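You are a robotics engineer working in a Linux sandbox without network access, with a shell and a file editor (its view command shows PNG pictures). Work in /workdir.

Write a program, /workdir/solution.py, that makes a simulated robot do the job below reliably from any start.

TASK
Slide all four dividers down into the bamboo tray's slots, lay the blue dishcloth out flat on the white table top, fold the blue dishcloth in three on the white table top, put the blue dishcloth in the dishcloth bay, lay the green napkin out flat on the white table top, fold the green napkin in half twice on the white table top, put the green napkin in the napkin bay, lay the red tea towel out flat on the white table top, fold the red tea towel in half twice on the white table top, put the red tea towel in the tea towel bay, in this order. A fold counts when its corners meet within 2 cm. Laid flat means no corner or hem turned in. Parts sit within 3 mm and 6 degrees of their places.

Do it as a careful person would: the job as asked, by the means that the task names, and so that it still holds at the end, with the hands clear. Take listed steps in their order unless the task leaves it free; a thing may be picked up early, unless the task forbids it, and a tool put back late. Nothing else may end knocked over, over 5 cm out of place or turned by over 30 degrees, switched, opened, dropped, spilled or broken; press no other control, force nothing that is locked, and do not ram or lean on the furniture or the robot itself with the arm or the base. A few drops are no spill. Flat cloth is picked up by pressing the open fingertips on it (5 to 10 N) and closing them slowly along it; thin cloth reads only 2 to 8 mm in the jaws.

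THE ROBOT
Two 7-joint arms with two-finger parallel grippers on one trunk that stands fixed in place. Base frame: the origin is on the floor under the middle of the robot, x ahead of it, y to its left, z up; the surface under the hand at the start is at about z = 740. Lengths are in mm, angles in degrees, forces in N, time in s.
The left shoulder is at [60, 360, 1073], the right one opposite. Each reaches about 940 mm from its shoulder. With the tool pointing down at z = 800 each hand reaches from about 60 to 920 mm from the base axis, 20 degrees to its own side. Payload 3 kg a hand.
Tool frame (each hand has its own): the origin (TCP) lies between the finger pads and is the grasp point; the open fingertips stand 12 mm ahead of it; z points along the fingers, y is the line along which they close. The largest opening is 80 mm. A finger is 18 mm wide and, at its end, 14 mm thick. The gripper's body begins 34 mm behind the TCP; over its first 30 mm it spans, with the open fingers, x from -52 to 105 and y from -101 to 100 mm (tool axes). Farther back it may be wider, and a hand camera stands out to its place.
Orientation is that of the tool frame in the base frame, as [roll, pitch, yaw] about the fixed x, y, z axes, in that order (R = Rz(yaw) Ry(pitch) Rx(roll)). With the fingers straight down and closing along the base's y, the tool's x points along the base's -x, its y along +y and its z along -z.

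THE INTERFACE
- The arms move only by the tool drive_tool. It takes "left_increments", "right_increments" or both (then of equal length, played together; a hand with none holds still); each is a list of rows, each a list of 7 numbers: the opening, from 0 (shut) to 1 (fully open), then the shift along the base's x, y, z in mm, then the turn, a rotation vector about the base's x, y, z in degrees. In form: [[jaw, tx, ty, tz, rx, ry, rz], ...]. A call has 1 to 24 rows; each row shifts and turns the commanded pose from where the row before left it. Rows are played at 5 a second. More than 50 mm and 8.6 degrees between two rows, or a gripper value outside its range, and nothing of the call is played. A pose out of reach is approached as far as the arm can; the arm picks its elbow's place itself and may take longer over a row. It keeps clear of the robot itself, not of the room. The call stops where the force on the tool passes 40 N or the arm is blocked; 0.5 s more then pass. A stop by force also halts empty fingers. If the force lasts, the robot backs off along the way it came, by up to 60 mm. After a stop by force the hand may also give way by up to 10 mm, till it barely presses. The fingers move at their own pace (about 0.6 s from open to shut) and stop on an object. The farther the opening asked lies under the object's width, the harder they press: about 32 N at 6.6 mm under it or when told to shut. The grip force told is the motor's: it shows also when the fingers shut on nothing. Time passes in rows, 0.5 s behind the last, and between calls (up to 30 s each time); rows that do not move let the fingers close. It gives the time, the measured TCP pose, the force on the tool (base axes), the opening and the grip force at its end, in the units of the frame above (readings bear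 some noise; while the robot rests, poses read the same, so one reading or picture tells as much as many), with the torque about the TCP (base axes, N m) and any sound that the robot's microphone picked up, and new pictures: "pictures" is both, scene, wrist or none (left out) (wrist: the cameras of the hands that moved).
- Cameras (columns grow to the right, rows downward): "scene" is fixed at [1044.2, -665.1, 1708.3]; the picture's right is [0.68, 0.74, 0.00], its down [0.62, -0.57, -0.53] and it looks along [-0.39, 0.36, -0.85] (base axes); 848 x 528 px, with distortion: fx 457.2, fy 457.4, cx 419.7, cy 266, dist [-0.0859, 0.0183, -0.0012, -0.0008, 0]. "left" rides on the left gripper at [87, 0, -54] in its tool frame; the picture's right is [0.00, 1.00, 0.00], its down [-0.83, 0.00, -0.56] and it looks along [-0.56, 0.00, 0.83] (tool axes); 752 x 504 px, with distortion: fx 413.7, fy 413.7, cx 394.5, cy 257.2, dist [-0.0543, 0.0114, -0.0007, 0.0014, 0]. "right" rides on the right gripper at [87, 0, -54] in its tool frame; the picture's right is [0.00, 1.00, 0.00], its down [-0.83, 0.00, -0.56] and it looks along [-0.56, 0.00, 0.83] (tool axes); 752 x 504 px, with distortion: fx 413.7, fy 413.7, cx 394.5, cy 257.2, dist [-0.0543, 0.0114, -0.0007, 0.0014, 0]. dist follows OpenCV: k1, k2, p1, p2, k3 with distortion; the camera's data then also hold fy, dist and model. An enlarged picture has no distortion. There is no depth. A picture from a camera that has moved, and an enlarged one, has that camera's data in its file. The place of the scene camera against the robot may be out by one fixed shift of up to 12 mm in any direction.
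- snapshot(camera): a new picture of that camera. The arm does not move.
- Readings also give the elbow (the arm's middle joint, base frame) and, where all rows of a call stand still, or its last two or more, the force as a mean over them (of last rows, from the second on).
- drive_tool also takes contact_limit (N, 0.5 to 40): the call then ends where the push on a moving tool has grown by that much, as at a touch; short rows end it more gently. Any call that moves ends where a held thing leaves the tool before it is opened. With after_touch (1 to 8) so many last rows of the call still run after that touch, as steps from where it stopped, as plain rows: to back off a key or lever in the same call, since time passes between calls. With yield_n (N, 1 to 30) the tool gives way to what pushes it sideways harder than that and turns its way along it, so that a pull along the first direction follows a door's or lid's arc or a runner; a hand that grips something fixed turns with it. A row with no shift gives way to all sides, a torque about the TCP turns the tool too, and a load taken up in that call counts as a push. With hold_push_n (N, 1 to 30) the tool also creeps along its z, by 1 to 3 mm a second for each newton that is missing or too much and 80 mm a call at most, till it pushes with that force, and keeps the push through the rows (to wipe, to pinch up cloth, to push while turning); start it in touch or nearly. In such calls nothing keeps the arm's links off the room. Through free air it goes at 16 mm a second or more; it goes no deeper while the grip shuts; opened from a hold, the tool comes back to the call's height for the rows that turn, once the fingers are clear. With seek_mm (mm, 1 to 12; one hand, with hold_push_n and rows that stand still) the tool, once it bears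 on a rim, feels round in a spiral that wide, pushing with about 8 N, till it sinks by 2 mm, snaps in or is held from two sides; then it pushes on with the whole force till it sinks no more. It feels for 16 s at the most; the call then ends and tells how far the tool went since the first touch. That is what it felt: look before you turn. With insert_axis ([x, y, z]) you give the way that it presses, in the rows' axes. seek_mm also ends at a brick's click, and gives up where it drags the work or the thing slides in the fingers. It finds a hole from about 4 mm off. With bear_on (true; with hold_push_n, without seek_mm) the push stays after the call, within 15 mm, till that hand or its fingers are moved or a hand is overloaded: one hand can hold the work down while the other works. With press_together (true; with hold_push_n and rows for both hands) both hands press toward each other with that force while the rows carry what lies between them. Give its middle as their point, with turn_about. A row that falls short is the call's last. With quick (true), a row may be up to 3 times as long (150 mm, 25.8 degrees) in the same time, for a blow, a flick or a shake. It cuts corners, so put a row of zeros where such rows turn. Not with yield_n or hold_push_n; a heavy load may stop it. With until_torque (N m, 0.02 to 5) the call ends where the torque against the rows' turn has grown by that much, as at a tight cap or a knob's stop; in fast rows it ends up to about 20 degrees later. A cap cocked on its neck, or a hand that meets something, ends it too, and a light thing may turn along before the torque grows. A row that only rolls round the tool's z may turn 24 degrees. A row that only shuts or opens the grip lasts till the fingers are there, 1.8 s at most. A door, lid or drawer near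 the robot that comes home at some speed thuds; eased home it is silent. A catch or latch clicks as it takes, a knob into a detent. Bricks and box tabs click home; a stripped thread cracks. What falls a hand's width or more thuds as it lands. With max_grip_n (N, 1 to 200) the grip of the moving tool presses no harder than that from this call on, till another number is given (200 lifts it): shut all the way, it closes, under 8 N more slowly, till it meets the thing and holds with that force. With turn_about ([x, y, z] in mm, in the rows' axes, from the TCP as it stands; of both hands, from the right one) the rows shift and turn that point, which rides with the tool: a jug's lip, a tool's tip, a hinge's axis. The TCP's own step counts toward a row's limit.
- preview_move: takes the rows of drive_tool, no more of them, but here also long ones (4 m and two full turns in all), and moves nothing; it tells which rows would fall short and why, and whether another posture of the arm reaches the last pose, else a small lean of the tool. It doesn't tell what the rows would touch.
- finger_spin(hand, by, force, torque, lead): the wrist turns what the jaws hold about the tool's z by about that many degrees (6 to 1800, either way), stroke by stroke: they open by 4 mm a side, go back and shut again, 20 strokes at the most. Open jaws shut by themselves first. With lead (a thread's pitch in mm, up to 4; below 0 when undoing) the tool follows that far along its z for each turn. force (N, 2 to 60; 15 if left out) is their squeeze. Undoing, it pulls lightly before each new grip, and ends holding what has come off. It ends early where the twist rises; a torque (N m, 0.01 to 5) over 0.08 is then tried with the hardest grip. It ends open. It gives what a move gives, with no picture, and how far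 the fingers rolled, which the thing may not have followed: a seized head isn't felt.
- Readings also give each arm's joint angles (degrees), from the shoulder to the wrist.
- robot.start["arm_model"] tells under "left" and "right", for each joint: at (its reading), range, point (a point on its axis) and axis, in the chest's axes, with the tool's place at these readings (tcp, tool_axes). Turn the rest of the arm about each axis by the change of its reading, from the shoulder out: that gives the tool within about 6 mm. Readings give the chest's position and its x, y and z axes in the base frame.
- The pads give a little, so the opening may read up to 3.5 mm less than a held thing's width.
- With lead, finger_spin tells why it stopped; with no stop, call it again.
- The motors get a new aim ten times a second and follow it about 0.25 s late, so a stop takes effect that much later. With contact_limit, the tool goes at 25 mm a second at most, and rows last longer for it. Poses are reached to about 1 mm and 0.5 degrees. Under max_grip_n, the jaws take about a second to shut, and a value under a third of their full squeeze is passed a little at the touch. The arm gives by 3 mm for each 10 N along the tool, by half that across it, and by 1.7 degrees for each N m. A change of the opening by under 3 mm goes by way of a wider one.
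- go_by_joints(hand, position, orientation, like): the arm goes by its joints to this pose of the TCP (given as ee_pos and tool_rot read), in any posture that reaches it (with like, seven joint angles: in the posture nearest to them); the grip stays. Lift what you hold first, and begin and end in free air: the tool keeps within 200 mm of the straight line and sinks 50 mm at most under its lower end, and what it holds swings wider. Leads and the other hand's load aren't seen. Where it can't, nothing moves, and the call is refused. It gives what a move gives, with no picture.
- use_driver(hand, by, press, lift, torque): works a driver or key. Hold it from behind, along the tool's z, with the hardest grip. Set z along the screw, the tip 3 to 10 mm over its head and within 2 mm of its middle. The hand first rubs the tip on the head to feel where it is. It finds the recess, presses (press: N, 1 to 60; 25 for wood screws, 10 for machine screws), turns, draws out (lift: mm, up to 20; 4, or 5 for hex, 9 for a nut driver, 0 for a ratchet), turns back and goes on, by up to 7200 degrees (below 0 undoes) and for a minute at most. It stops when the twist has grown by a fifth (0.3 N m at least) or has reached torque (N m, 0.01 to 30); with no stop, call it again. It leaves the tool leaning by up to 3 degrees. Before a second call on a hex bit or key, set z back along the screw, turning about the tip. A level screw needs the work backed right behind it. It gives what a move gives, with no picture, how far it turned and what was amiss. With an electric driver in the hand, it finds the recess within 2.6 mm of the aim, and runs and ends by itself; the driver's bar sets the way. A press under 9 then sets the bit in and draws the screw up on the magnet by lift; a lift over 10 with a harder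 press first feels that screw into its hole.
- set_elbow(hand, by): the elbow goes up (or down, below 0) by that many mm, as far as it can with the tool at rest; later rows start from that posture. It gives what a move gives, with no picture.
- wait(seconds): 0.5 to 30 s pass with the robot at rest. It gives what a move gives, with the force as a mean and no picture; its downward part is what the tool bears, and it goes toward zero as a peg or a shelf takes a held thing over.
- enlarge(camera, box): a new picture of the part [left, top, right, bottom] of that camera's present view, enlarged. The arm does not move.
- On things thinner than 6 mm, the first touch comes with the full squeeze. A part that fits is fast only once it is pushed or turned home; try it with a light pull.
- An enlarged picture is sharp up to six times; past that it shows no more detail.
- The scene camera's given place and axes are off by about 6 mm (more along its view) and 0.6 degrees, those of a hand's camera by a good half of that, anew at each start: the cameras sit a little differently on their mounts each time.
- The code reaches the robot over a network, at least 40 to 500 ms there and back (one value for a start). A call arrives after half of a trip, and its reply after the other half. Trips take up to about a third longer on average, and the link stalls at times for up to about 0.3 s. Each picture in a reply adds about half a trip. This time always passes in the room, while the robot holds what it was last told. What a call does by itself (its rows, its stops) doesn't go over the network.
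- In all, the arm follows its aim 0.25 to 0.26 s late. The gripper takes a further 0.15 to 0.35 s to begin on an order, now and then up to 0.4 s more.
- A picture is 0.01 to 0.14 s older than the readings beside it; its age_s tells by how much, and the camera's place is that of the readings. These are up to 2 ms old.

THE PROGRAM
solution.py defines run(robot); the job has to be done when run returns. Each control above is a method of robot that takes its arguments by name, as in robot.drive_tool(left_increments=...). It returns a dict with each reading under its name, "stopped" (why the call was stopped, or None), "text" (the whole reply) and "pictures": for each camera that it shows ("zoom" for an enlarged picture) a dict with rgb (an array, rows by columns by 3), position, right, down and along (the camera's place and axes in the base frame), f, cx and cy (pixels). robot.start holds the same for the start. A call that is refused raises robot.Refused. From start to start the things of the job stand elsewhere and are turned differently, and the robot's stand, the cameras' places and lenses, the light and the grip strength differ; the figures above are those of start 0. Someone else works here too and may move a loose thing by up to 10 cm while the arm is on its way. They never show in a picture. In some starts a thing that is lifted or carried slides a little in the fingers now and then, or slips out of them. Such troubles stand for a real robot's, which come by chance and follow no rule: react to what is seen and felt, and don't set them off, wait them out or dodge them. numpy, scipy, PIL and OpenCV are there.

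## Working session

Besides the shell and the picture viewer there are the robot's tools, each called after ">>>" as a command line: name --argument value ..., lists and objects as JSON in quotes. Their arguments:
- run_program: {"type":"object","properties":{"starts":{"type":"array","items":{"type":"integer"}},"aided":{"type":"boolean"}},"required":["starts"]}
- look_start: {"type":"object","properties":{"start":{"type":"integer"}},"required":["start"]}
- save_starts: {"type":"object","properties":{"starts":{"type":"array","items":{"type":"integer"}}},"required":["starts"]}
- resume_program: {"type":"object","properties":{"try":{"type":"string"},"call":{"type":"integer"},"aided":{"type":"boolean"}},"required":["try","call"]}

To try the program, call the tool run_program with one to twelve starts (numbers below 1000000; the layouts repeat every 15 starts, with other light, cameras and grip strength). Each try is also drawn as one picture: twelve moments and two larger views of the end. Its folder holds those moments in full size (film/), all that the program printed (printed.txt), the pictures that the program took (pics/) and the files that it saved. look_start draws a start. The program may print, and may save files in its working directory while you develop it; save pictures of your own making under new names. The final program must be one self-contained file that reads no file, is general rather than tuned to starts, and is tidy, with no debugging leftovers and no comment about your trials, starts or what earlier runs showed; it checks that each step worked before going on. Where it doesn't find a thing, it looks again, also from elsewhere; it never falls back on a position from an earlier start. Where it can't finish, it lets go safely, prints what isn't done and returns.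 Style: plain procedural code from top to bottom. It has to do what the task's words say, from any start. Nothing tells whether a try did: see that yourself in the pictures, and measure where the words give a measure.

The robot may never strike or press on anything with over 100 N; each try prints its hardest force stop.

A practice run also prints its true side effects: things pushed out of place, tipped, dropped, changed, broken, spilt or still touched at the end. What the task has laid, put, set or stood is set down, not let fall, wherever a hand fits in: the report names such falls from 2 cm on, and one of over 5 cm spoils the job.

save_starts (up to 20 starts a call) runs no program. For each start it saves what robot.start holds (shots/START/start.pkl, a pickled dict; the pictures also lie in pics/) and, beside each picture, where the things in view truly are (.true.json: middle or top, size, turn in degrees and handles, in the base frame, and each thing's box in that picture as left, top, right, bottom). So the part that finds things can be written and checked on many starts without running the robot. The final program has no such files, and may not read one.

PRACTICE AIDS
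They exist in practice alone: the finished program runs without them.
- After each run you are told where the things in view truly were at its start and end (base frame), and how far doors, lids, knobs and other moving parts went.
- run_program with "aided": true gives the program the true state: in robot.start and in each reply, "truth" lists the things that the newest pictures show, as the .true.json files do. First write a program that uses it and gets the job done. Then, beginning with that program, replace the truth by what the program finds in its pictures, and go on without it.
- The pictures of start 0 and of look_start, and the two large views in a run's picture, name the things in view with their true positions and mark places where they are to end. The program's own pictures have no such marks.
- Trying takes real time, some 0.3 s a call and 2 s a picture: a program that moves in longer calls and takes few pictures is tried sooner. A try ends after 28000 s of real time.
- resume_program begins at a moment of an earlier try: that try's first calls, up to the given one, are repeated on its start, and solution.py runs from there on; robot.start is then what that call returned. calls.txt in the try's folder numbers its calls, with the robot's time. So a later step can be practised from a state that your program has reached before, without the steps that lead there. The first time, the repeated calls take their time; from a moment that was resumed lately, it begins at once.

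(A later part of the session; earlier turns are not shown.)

```bash
cd /workdir && cat src/e_outline.py src/f_handling.py dev.py solution.py
```

```text
# ---------------------------------------------------------------- seeing the cloths

# For each cloth: the range of its hue, the least depth of its colour, and its short and long side.
CLOTHS = {"blue dishcloth": {"hue": (-160, -100), "depth": 0.24, "sides": (250, 250)},
          "green napkin": {"hue": (105, 165), "depth": 0.2, "sides": (250, 250)},
          "red tea towel": {"hue": (-20, 20), "depth": 0.15, "sides": (260, 370)}}


def colour_test(name):
    def test(logs):
        hue, depth = hue_and_depth(logs)
        return (hue > CLOTHS[name]["hue"][0]) & (hue < CLOTHS[name]["hue"][1]) & (depth > CLOTHS[name]["depth"])
    return test


def outline_of(view, name, z=TABLE + 2):
    """The cloth's outline, anticlockwise in steps of 1 mm, and for each point whether the picture is cut off there."""
    x, y = view["position"][:2]
    box = (state["edge"] - 90, 1160, max(y - 620, state["tray"][1] - 200), min(y + 620, state["tray"][1] + 1120))
    pixels = project(view, plane_grid(box, z))
    shown = sample(view["valid"], pixels) > 0.99
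    mask = cv2.morphologyEx(np.uint8(colour_test(name)(sample(view["logs"], pixels)) & shown), cv2.MORPH_OPEN, np.ones((2, 2)))
    if name == "red tea towel":
        mask = cv2.morphologyEx(mask, cv2.MORPH_CLOSE, cv2.getStructuringElement(cv2.MORPH_ELLIPSE, (15, 15)))
    contours = cv2.findContours(mask, cv2.RETR_EXTERNAL, cv2.CHAIN_APPROX_NONE)[0]
    if not contours or max(map(cv2.contourArea, contours)) < 600:
        return None, None
    cells = max(contours, key=cv2.contourArea)[:, 0, ::-1]
    cut = cv2.erode(np.uint8(shown), np.ones((7, 7)), borderValue=0)[tuple(cells.T)] == 0
    points = ndimage.gaussian_filter1d(cells + [box[0] - 0.5, box[2] - 0.5], 1.0, axis=0, mode="wrap")
    run = np.r_[0, np.cumsum(np.linalg.norm(np.diff(points, axis=0), axis=1))]
    steps = np.arange(0, run[-1] + 0.5)
    outline = np.column_stack([np.interp(steps, run, points[:, 0]), np.interp(steps, run, points[:, 1]), 0 * steps + z])
    return outline, np.interp(steps, run, cut) > 0


def area_of(outline):
    return cv2.contourArea(np.float32(outline[:, :2]))


def middle_of(outline):
    moments = cv2.moments(np.float32(outline[:, :2]))
    return np.array([moments["m10"] / moments["m00"], moments["m01"] / moments["m00"], TABLE])


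def corners_of(outline, cut):
    """The outline's corners, those most like a true corner of the cloth first.

    Each has its tip, the bearing that leads from there into the cloth, its angle and its rating from 0 to 1."""
    def shifted(k):
        return np.roll(outline, -k, 0)

    ahead, behind = shifted(9) - outline, outline - shifted(-9)
    bend = np.degrees(np.arctan2(np.cross(behind, ahead)[:, 2], (ahead * behind).sum(1)))
    peaks = (bend == ndimage.maximum_filter1d(bend, 17, mode="wrap")) & (bend > 35)
    corners = []
    for i in np.flatnonzero(peaks & ~ndimage.maximum_filter1d(cut, 21, mode="wrap")):
        lines, straight = [], []
        for side in (1, -1):
            leg = outline.take(i + side * np.arange(3, 60), 0, mode="wrap")
            start, direction = leg[:12].mean(0), unit(leg[9:13].mean(0) - leg[:4].mean(0))
            astray = np.abs(np.cross(leg - start, direction)[:, 2]) > 1 + 0.12 * np.arange(len(leg))
            lines.append((start, direction))
            straight.append(3 + np.r_[astray, True].argmax())
        (a, u), (b, v) = lines
        angle = (bearing(v) - bearing(u)) % 360
        if 10 < angle < 150:
            tip = a + u * np.cross(b - a, v)[2] / np.cross(u, v)[2]
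            blunt = np.linalg.norm(outline - tip, axis=1).min() * math.sin(math.radians(angle / 2)) / 0.7
            rating = (math.exp(-((angle - 88) / (45 if angle < 88 else 25)) ** 2) * math.exp(-(max(blunt - 1.2, 0) / 1.8) ** 2)
                      * min(1, min(straight) / 28) * min(1, 0.4 + sum(straight) / 150))
            corners.append({"tip": outline[i], "inward": bearing(u) + angle / 2, "angle": angle, "rating": rating})
    return sorted(corners, key=lambda c: -c["rating"])


def covers(outline, points):
    """Whether each point lies within the outline."""
    origin = outline[:, :2].min(0) - 2
    mask = np.zeros(np.int32(np.ptp(outline[:, :2], axis=0) + 5), np.uint8)
    cv2.fillPoly(mask, [np.int32(outline[:, 1::-1] - origin[::-1] + 0.5)], 1)
    cells = np.clip(np.int32(np.asarray(points)[..., :2] - origin + 0.5), 0, np.array(mask.shape) - 1)
    return mask[cells[..., 0], cells[..., 1]] > 0


def quadrangle_of(outline):
    """The corners (near right, far right, far left, near left) in which the outline's four sides would meet."""
    box = np.array([at(p, outline[0, 2]) for p in cv2.boxPoints(cv2.minAreaRect(np.float32(outline[:, :2])))])
    box = box[np.argsort([bearing(p - box.mean(0)) for p in box])]
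    box = np.roll(box, -np.argmin(box[:, 0] + box[:, 1]), 0)
    for _ in range(2):
        sides = np.roll(box, -1, 0) - box
        lengths = np.linalg.norm(sides, axis=1)
        along = ((outline[:, None] - box) * sides).sum(2) / lengths ** 2
        nearest = np.abs(np.cross(outline[:, None] - box, sides)[..., 2] / lengths).argmin(1)
        lines = []
        for k in range(4):
            points = outline[(nearest == k) & (np.abs(along[:, k] - 0.5) < 0.44), :2]
            if len(points) < 10:
                return box
            line = cv2.fitLine(np.float32(points), cv2.DIST_HUBER, 1.5, 0.01, 0.01).ravel()
            lines.append((at(line[2:], outline[0, 2]), at(line[:2], 0)))
        crossings = [(a, u, b, v, np.cross(u, v)[2]) for (a, u), (b, v) in zip(lines[-1:] + lines[:-1], lines)]
        if min(abs(c[4]) for c in crossings) < 0.5:
            return box
        box = np.array([a + u * np.cross(b - a, v)[2] / sine for a, u, b, v, sine in crossings])
    return box


def side_lengths(corners):
    """The lengths of the right, far, left and near side."""
    return np.linalg.norm(np.roll(corners, -1, 0) - corners, axis=1)


def departure(outline, corners):
    """How far the outline strays from the quadrangle, and the quadrangle's corners from the outline."""
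    polygon = np.float32(corners[:, :2])
    astray = max(abs(cv2.pointPolygonTest(polygon, tuple(map(float, p[:2])), True)) for p in outline[::3])
    return astray, max(np.linalg.norm(outline - c, axis=1).min() for c in corners)


# ---------------------------------------------------------------- handling cloth

SIDE = {"left": 1, "right": -1}
OTHER = {"left": "right", "right": "left"}
TOUCH = TABLE + FINGERTIP + 3.5


def reaching(hand, p, yaw):
    """The orientation with this yaw that leans out no more than it must for the hand to reach p."""
    toward = bearing(np.asarray(p) - SHOULDER[hand])
    leans = np.arange(0, 71, 2.0)
    margins = [reach_margin(hand, p, tool(yaw, lean, toward)) for lean in leans]
    return tool(yaw, leans[np.argmax(np.minimum(margins, 8))], toward)


def carry(hand, p, yaw, **pace):
    return way(hand, p, reaching(hand, p, yaw), **pace)


def nearer_hand(p):
    return "left" if p[1] > 0 else "right"


def has_cloth(hand):
    return 1.0 < opening(hand) < 40 and aim(hand)[2] == 0


def see_cloth(name, near, height=480):
    """Look down on a cloth till all of it shows. Gives the picture, its outline and where that is cut off."""
    for _ in range(3):
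        hand = nearer_hand(near)
        view = look(hand, near - [0.15 * height, 0, 0], height, -180 * SIDE[hand], park(OTHER[hand]))
        outline, cut = outline_of(view, name)
        if outline is None or not cut.any():
            break
        near, height = at((outline.min(0) + outline.max(0)) / 2, TABLE), height + 40
    return view, outline, cut


def pinch(spots, gap=None):
    """Press the open fingertips on the cloth and close them slowly along it; spots gives each hand's place and yaw."""
    gap = gap or state["gap"]
    poses = {hand: (at(p, TOUCH), reaching(hand, at(p, TOUCH + 20), yaw)) for hand, (p, yaw) in spots.items()}
    go(both(*[carry(hand, p + 90 * UP, spots[hand][1], jaw=gap, speed=450) for hand, (p, R) in poses.items()],
            *[park(hand) for hand in HANDS if hand not in spots]))
    go(both(*[way(hand, p + 28 * UP, R) for hand, (p, R) in poses.items()]),
       both(*[way(hand, p + 5 * UP, speed=60) for hand, (p, R) in poses.items()]))
    go(both(*[way(hand, rows=5) for hand in spots]), hold_push_n=7)
    before = [(position(h)[2], state["reply"][h + "_force"][2]) for h in spots]
    t0 = state["reply"]["time"]
    if state["plain"]:
        for h in spots:
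            state["aim"][h] = (position(h), *aim(h)[1:])
        go(both(*[way(hand, aim(hand)[0] + 1.6 * heading(spots[hand][1]), jaw=0, rows=int(gap / 3.5)) for hand in spots]),
           both(*[way(hand, rows=3) for hand in spots]))
    else:
        go(both(*[way(hand, jaw=0, rows=3) for hand in spots]), hold_push_n=7)
    print("pinch", np.array(before).ravel(), np.array([(position(h)[2], state["reply"][h + "_force"][2], opening(h)) for h in spots]).ravel(), round(state["reply"]["time"] - t0, 1))
    return all(has_cloth(hand) for hand in spots)


def release(hands, gap=None):
    gap = gap or state["gap"] + 4
    go(both(*[way(hand, jaw=gap) for hand in hands]), both(*[way(hand, rows=1) for hand in hands]),
       both(*[carry(hand, aim(hand)[0] + 70 * UP, yaw_and_swing(hand, aim(hand)[1])[0], speed=200) for hand in hands]))


def spot_near(outline, tip, yaw):
    """The place nearest to a tip at which both open fingertips stand on the cloth."""
    grid = plane_grid((tip[0] - 70, tip[0] + 70, tip[1] - 70, tip[1] + 70), tip[2], 2.0).reshape(-1, 3)
    pads = [side * (state["gap"] / 2 + 7) * heading(yaw + 90) + across * heading(yaw) for side in (-1, 1) for across in (-5, 5)]
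    fits = covers(outline, grid[:, None] + np.array(pads)).all(1) & (grid[:, 0] > state["edge"] + 22)
    return grid[np.argmin(np.linalg.norm(grid - tip, axis=1) + 1000 * ~fits)]


def hang_and_draw(name, outline, corner, y):
    """Let the cloth hang from one corner, and draw it out over the table so that its other corners show."""
    hand = nearer_hand(corner["tip"])
    side, length = SIDE[hand], math.hypot(*CLOTHS[name]["sides"]) - 30
    yaw = -90 * side + wrap(corner["inward"] - 90 + 90 * side, 180)
    spot = spot_near(outline, corner["tip"], yaw)
    if pinch({hand: (spot, yaw)}):
        start = np.array([640, y + side * (length / 2 + 90), TABLE + length + 35])
        end = np.array([640, y - side * length / 2, TOUCH + 8])
        go(carry(hand, at(spot, TABLE + 200), yaw), carry(hand, start, -90 * side, speed=200), way(hand, rows=4))
        print("hung", opening(hand), state["reply"]["stopped"])
        if has_cloth(hand):
            go(carry(hand, end + [0, 60 * side, 25], -90 * side), carry(hand, end, -90 * side, speed=150))
    release([hand])


def two_spots(outline, pair):
    """Places and yaws for both hands near two corners, turned so that the hands stay clear of each other."""
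    axis = pair["left"]["tip"] - pair["right"]["tip"]
    choices = {hand: [(spot_near(outline, c["tip"], bearing(axis) + turned), turned) for turned in (0, -35, 35, -70, 70)]
               for hand, c in pair.items()}

    def cost(choice):
        bulk = sum(50 * math.cos(math.radians(t)) + 100 * math.sin(math.radians(abs(t))) for _, t in choice)
        squeeze = max(bulk + 55 - np.linalg.norm(choice[0][0] - choice[1][0]), 0)
        return 10 * squeeze + sum(np.linalg.norm(p - pair[hand]["tip"]) + abs(t) / 8 for hand, (p, t) in zip(HANDS, choice))

    best = min(((a, b) for a in choices["left"] for b in choices["right"]), key=cost)
    return {hand: (p, bearing(axis) - 90 - 90 * SIDE[hand] + t) for hand, (p, t) in zip(HANDS, best)}, [t for _, t in best]


def stretch_and_lay(name, outline, pair, y):
    """Lift the cloth by two corners, pull the hem between them straight, and lay the cloth down toward the robot."""
    spots, turns = two_spots(outline, pair)
    short, long = CLOTHS[name]["sides"]
    print("turns", turns, [np.linalg.norm(spots[h][0] - pair[h]["tip"]).round() for h in HANDS])

    def hold(x, z, span, **pace):
        return both(*[carry(hand, [x, y + SIDE[hand] * span / 2, z], -90 * SIDE[hand] + t, **pace) for hand, t in zip(HANDS, turns)])

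    if not pinch(spots):
        return release(HANDS)
    span = np.linalg.norm(position("left") - position("right")) - 5
    top = TABLE + long + 30
    go(both(*[carry(hand, at(spot, TABLE + 120), yaw) for hand, (spot, yaw) in spots.items()]),
       hold(760, top, span), hold(760, top, span, rows=2))
    if all(map(has_cloth, HANDS)):
        go(hold(760, top, math.hypot(short, long), speed=25), contact_limit=3)
        print("stretched", span, position("left")[1] - position("right")[1], [(opening(h), state["reply"][h + "_force"][1]) for h in HANDS], (state["reply"]["stopped"] or "")[:60])
        span = position("left")[1] - position("right")[1] - 5
    if all(map(has_cloth, HANDS)):
        near, top = state["edge"] + 55, TABLE + (short if span > short + 20 else long) + 15
        go(hold(760, top + 15, span, rows=1), hold(900, top, span, speed=150), hold(900, top, span, rows=3),
           hold(near + 70, TOUCH + 30, span), hold(near, TOUCH + state["drop"], span, speed=150))
        print("laid", [opening(h) for h in HANDS], state["reply"]["stopped"])
    else:
        go(both(*[carry(hand, at(aim(hand)[0] - [200, 0, 0], TOUCH + 30), -90 * SIDE[hand]) for hand in HANDS]))
    release(HANDS)


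def fold_over(hems, layers, gap=None):
    """Carry hems over in an arc; hems gives for each hand a point of the hem and where it is to go."""
    gap = gap or state["gap"]
    inset, spots, ends = gap / 2 + 8, {}, {}
    for hand, (start, goal) in hems.items():
        u = unit(goal - start)
        yaw = -90 * SIDE[hand] + wrap(bearing(u) - 90 + 90 * SIDE[hand] + 20 * SIDE[hand], 180) - 20 * SIDE[hand]
        spots[hand], ends[hand] = (start + inset * u, yaw), goal - (inset + gap) * u
    if pinch(spots, gap):
        path = []
        for angle in np.radians(np.arange(15, 181, 15)):
            share = (1 - math.cos(angle)) / 2
            path.append(both(*[carry(hand, at(p + share * (ends[hand] - p), TOUCH + share * (3 * layers + state["drop"])
                                              + 0.42 * np.linalg.norm(ends[hand] - p) * math.sin(angle)), yaw, speed=150)
                               for hand, (p, yaw) in spots.items()]))
        go(*path, pictures="both")
        print("folded", [opening(h) for h in hems], state["reply"]["stopped"])
    release(list(hems), gap + 4)
"""Development helpers: loads the source parts into one namespace and logs the calls."""
import glob, time, json, os, pickle
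import numpy as np, cv2
def load_src(ns, parts=None):
    for f in sorted(glob.glob('/workdir/src/*.py')):
        if parts is None or os.path.basename(f)[0] in parts:
            exec(compile(open(f).read(), f, 'exec'), ns)
class Logged:
    def __init__(s, robot):
        s.r = robot; s.start = robot.start; s.Refused = robot.Refused; s.t0 = time.time(); s.n = 0
        s.log = open('calls.log', 'w'); s.truth = robot.start.get('truth')
    def __getattr__(s, name):
        def call(**kw):
            r = getattr(s.r, name)(**kw); s.n += 1
            if r.get('truth'): s.truth = r['truth']
            opts = {k: v for k, v in kw.items() if 'increments' not in k}
            hs = [h for h in ('left', 'right') if h + '_increments' in kw]
            nrows = len(kw[hs[0] + '_increments']) if hs else 0
            line = '%d real %.0f sim %s %s rows %d %s' % (s.n, time.time() - s.t0, r.get('time'), name, nrows, opts)
            for h in hs:
                line += ' | %s %s %s f %s w %s' % (h[0], r[h + '_ee_pos'], r[h + '_tool_rot'], r.get(h + '_mean force', r[h + '_force']), r[h + '_grip_width'])
            if hs:
                tail = r['text'].split('chest axes')[-1].split('\n', 1)
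                if len(tail) > 1: line += ' || ' + tail[1].replace('\n', ' / ')[:170]
            s.log.write(line + '\n'); s.log.flush()
            return r
        return call
def things(truth, name): return [t for t in truth if t['name'] == name]
def load(f):
    c = json.load(open(f[:-4] + '.json'))
    c = {k: (np.array(v) if isinstance(v, list) else v) for k, v in c.items()}
    c['rgb'] = cv2.imread(f)[..., ::-1].copy()
    return c
def top(ns, cam, box, z=742, step=1.0, grid=True):
    im = ns['sample'](cam['rgb'], ns['project'](cam, ns['plane_grid'](box, z, step)))[..., ::-1].copy()
    if grid:
        for x in range(int(np.ceil(box[0] / 50) * 50), int(box[1]), 50):
            r = int((x - box[0]) / step); cv2.putText(im, str(x), (0, r + 4), 0, 0.35, (0, 0, 255), 1)
            for y in range(int(np.ceil(box[2] / 50) * 50), int(box[3]), 50):
                c = int((y - box[2]) / step); cv2.drawMarker(im, (c, r), (0, 0, 0), cv2.MARKER_CROSS, 3)
        for y in range(int(np.ceil(box[2] / 50) * 50), int(box[3]), 50):
            cv2.putText(im, str(y), (int((y - box[2]) / step) - 10, 10), 0, 0.35, (0, 0, 255), 1)
    return im
def quiet(ns):
    """Send the program's prints to notes.txt."""
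    import builtins
    f = open('notes.txt', 'w'); np.set_printoptions(precision=2, suppress=True, linewidth=200)
    def p(*a):
        r = ns['state'].get('robot'); builtins.print('[%s]' % getattr(r, 'n', ''), *a, file=f, flush=True)
    ns['print'] = p; cv2.setNumThreads(1)
def draw(ns, view, outline, corners=(), marks=(), text='', half=None):
    c = (outline.min(0) + outline.max(0)) / 2; h = half or max(np.ptp(outline, axis=0).max() / 2 + 25, 130)
    box = (c[0] - h, c[0] + h, c[1] - h, c[1] + h); k = 2 * h / 460
    im = top(ns, view, box, 742, k)
    px = lambda p: (int((p[1] - box[2]) / k), int((p[0] - box[0]) / k))
    for p in outline[::3]: cv2.circle(im, px(p), 0, (0, 255, 255))
    for q in corners:
        if q['rating'] > 0.04:
            cv2.line(im, px(q['tip']), px(q['tip'] - 10 * ns['heading'](q['inward'])), (0, 0, 0), 1)
            cv2.putText(im, '%d/%d' % (q['rating'] * 100, q['angle']), px(q['tip'] - 14 * ns['heading'](q['inward']) - [0, 10, 0]), 0, 0.45, (160, 0, 160), 1)
    for p in marks: cv2.circle(im, px(p), 8, (0, 200, 255), 2)
    cv2.putText(im, text, (30, 30), 0, 0.55, (0, 0, 0), 2)
    return im[:460, :460]
class Cap(Exception): pass
def dump_dividers(ns):
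    """Practice only: get the dividers out of the work area by the true state."""
    st, go, way, tool, at = ns['state'], ns['go'], ns['way'], ns['tool'], ns['at']
    y = st['tray'][1]
    for rep in range(3):
        ns['look']('right', (640, y + 330), 480, 90)
        ds = [d for d in things(st['robot'].truth, 'tray divider') if d['centre'][1] > y + 200 and d['centre'][2] > 700]
        if not ds: break
        for d in sorted(ds, key=lambda d: d['centre'][0]):
            p = at(d['centre'], max(d['centre'][2] + 10, 754)); a = d['yaw'] % 180
            lean = next((l for l in range(0, 40, 2) if ns['reach_margin']('right', p, tool(a, l, a - 90)) > 0), 40)
            R = tool(a, lean, a - 90)
            go(way('right', p - 70 * R[:, 2], R, 44 if d['centre'][2] > 755 else 70, speed=600), way('right', p, speed=200), way('right', jaw=0))
            go(way('right', p + [-20, 0, 100], speed=300), way('right', [560 + 10 * ds.index(d), y - 200, 880], tool(0), speed=600), way('right', jaw=70))
def bin_cloth(ns, name, to=None):
    st, go, way, at = ns['state'], ns['go'], ns['way'], ns['at']
    t = things(st['robot'].start['truth'], name)[0]; p = at(t['centre'], 760)
    h = 'left' if to is not None else 'right'
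    if h == 'right' and ns['reach_margin'](h, p, ns['DOWN']) < -30:
        bin_cloth(ns, name, np.array([620., 0, 0])); p = np.array([620., 0, 760])
    yaw = -90 * ns['SIDE'][h]
    go(ns['both'](ns['carry'](h, p + [0, 0, 90], yaw, jaw=70, speed=500), ns['park'](ns['OTHER'][h])), ns['carry'](h, p + [0, 0, 6], yaw, speed=150), way(h, jaw=0))
    to = np.array([800, st['tray'][1] - 50, 0]) if to is None else to
    go(ns['carry'](h, at(p, 950), yaw), ns['carry'](h, at(to, 950), yaw, speed=400), ns['carry'](h, at(to, 800), yaw), way(h, jaw=70), ns['carry'](h, at(to, 950), yaw, speed=400))
import sys, time, os, traceback
sys.path.insert(0, '/workdir')
import dev
dev.load_src(globals()); dev.quiet(globals())
def probe(robot):
    for axis, lean, tl, tr in ((90, 0, 0, 0), (90, 15, 0, 0), (90, 0, 90, 0), (90, 0, 45, -45), (90, 0, 90, 90), (10, 0, 0, 0), (170, 0, 0, 0), (45, 0, 0, 0)):
        u = heading(axis); c = np.array([640., 0, 900])
        Rs = {h: tool(axis - 90 - 90 * SIDE[h] + t, lean, axis + 90 + 90 * SIDE[h]) for h, t in zip(HANDS, (tl, tr))}
        go(both(*[way(h, c + SIDE[h] * 150 * u, Rs[h], 24, speed=400) for h in HANDS]))
        r = robot.r.preview_move(**{h + '_increments': [[0.3, *map(float, -SIDE[h] * 5 * u), 0, 0, 0]] * 22 for h in HANDS})
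        print('probe', axis, lean, tl, tr, np.linalg.norm(position('left') - position('right')).round(), r['text'][:260])
def show(name, near, tag):
    view, outline, cut = see_cloth(name, near, 400)
    q = quadrangle_of(outline); state['n'] += 1
    print(tag, state['reply']['time'], 'area', round(area_of(outline)), side_lengths(q), np.array(departure(outline, q)), q[:, :2].ravel())
    cv2.imwrite('r%d.png' % state['n'], dev.draw(globals(), view, outline, [], q, '%d %s' % (state['k'], tag)))
    return outline, q
def run(robot):
    robot = dev.Logged(robot); begin(robot)
    k = state['k'] = int(os.getcwd().split('start')[-1])
    name = list(CLOTHS)[k % 3]; v = k // 3 % 4
    state.update(gap=(20, 28)[v % 2], plain=v // 2, drop=(2, 8, 8, 2)[v], n=0)
    survey(); dev.dump_dividers(globals()); calibrate_left_camera()
    if k == 57: probe(robot)
    c = state['tray'][1] + 355
    if k % 3 == 0: dev.bin_cloth(globals(), 'green napkin', np.array([900, c + 540, 0]))
    if k % 3 >= 1: dev.bin_cloth(globals(), 'blue dishcloth')
    if k % 3 == 2: dev.bin_cloth(globals(), 'green napkin')
    near = at(dev.things(robot.start['truth'], name)[0]['centre'], TABLE)
    y = 40 if k % 3 == 2 else -20
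    short, long = CLOTHS[name]['sides']
    print(name, 'gap', state['gap'], 'plain', state['plain'], 'drop', state['drop'], state['reply']['time'])
    tried = []
    for n in range(7):
        view, outline, cut = see_cloth(name, near)
        if outline is None: return
        corners = [q for q in corners_of(outline, cut) if q['tip'][0] > state['edge'] - 5]
        for q in corners: q['rating'] = (q['rating'] + 0.05) * 0.4 ** sum(np.linalg.norm(q['tip'] - t) < 15 for t in tried)
        q4 = quadrangle_of(outline); near = middle_of(outline); L = side_lengths(q4); dep = departure(outline, q4)
        print('round', n, state['reply']['time'], 'area', round(area_of(outline)), L, np.array(dep))
        flat = np.abs(L - [short, long, short, long]).max() < 22 and max(dep) < 11 and abs(bearing(q4[1] - q4[0])) < 20
        def ok(h, q): return reach_margin(h, q['tip'] + 30 * UP, DOWN) > -35
        def fit(a, b):
            d = np.linalg.norm(a['tip'] - b['tip'])
            return (d > 170) * (d < long + 25) * (0.3 + min(d / long, 1) ** 3) * (1 - 0.5 * abs(a['tip'][0] - b['tip'][0]) / max(d, 1))
        pairs = [(a['rating'] * b['rating'] * fit(a, b), a, b) for a in corners for b in corners if a['tip'][1] < b['tip'][1] and ok('right', a) and ok('left', b)]
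        pair = max(pairs, key=lambda p: p[0]) if pairs else None
        two = n >= 1 and pair and pair[0] > 0.03
        one = max(corners, key=lambda q: q['rating'] * (1 if ok(nearer_hand(q['tip']), q) else 0.2) * (1 if q['tip'][0] > state['edge'] + 10 else 0.1))
        chosen = pair[1:] if two else [one]; tried = [q['tip'] for q in chosen]
        state['n'] += 1
        cv2.imwrite('r%d.png' % state['n'], dev.draw(globals(), view, outline, corners, [] if flat else tried, '%d r%d' % (k, n)))
        if flat: break
        if n == 6 or state['reply']['time'] > 250: return
        if two: stretch_and_lay(name, outline, {'right': pair[1], 'left': pair[2]}, y)
        else: hang_and_draw(name, outline, one, y)
        near = np.array([640, y, TABLE])
    def across(q, a, b, share):
        hems = {}
        for h, i, j in (('right', a[0], b[0]), ('left', a[1], b[1])):
            off = SIDE[h] * 11 * unit(q[0] - q[3])
            hems[h] = (q[i] + off, q[i] + share * (q[j] - q[i]) + off)
        return hems
    fold_over(across(q4, (0, 3), (1, 2), 2 / 3 - 0.02 if k % 3 == 0 else 1), 1)
    outline, q = show(name, near, 'fold1')
    if k % 3 == 0: fold_over(across(q, (1, 2), (0, 3), 1), 2)
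    else: fold_over({'right': ((q[2] + q[3]) / 2, (q[0] + q[1]) / 2)} if v % 2 else {'right': ((q[0] + q[1]) / 2, (q[2] + q[3]) / 2)}, 3, state['gap'] + 8)
    outline, q = show(name, middle_of(outline), 'fold2')
    gap = 40
    end = (q[2] + q[3]) / 2 if (k % 3 == 0 or v % 2) else (q[0] + q[1]) / 2
    u = unit(middle_of(outline) - end); L = side_lengths(q)[1]; yaw = bearing(u) - 90
    yaw = wrap(yaw - 70, 180) + 70
    spot = end + (gap / 2 + 8) * u if v < 2 else middle_of(outline)
    if pinch({'right': (spot, yaw + (90 if v >= 2 and k % 3 == 0 else 0))}, gap):
        top = at(spot, TABLE + L + 30)
        go(way('right', top, speed=120), way('right', rows=3), pictures='both')
        print('carried', opening('right'))
        robot.enlarge(camera='scene', box=[int(a) for a in np.r_[project(state['reply']['pictures']['scene'], top - 80 * UP) - [90, 70], project(state['reply']['pictures']['scene'], top - 80 * UP) + [90, 70]]])
        if v < 2: go(way('right', top + L * u, speed=120), way('right', at(spot, TOUCH + 12), speed=120))
        else: go(way('right', at(spot, TOUCH + 8), speed=120))
    release(['right'], gap + 4)
    show(name, middle_of(outline), 'moved')
```

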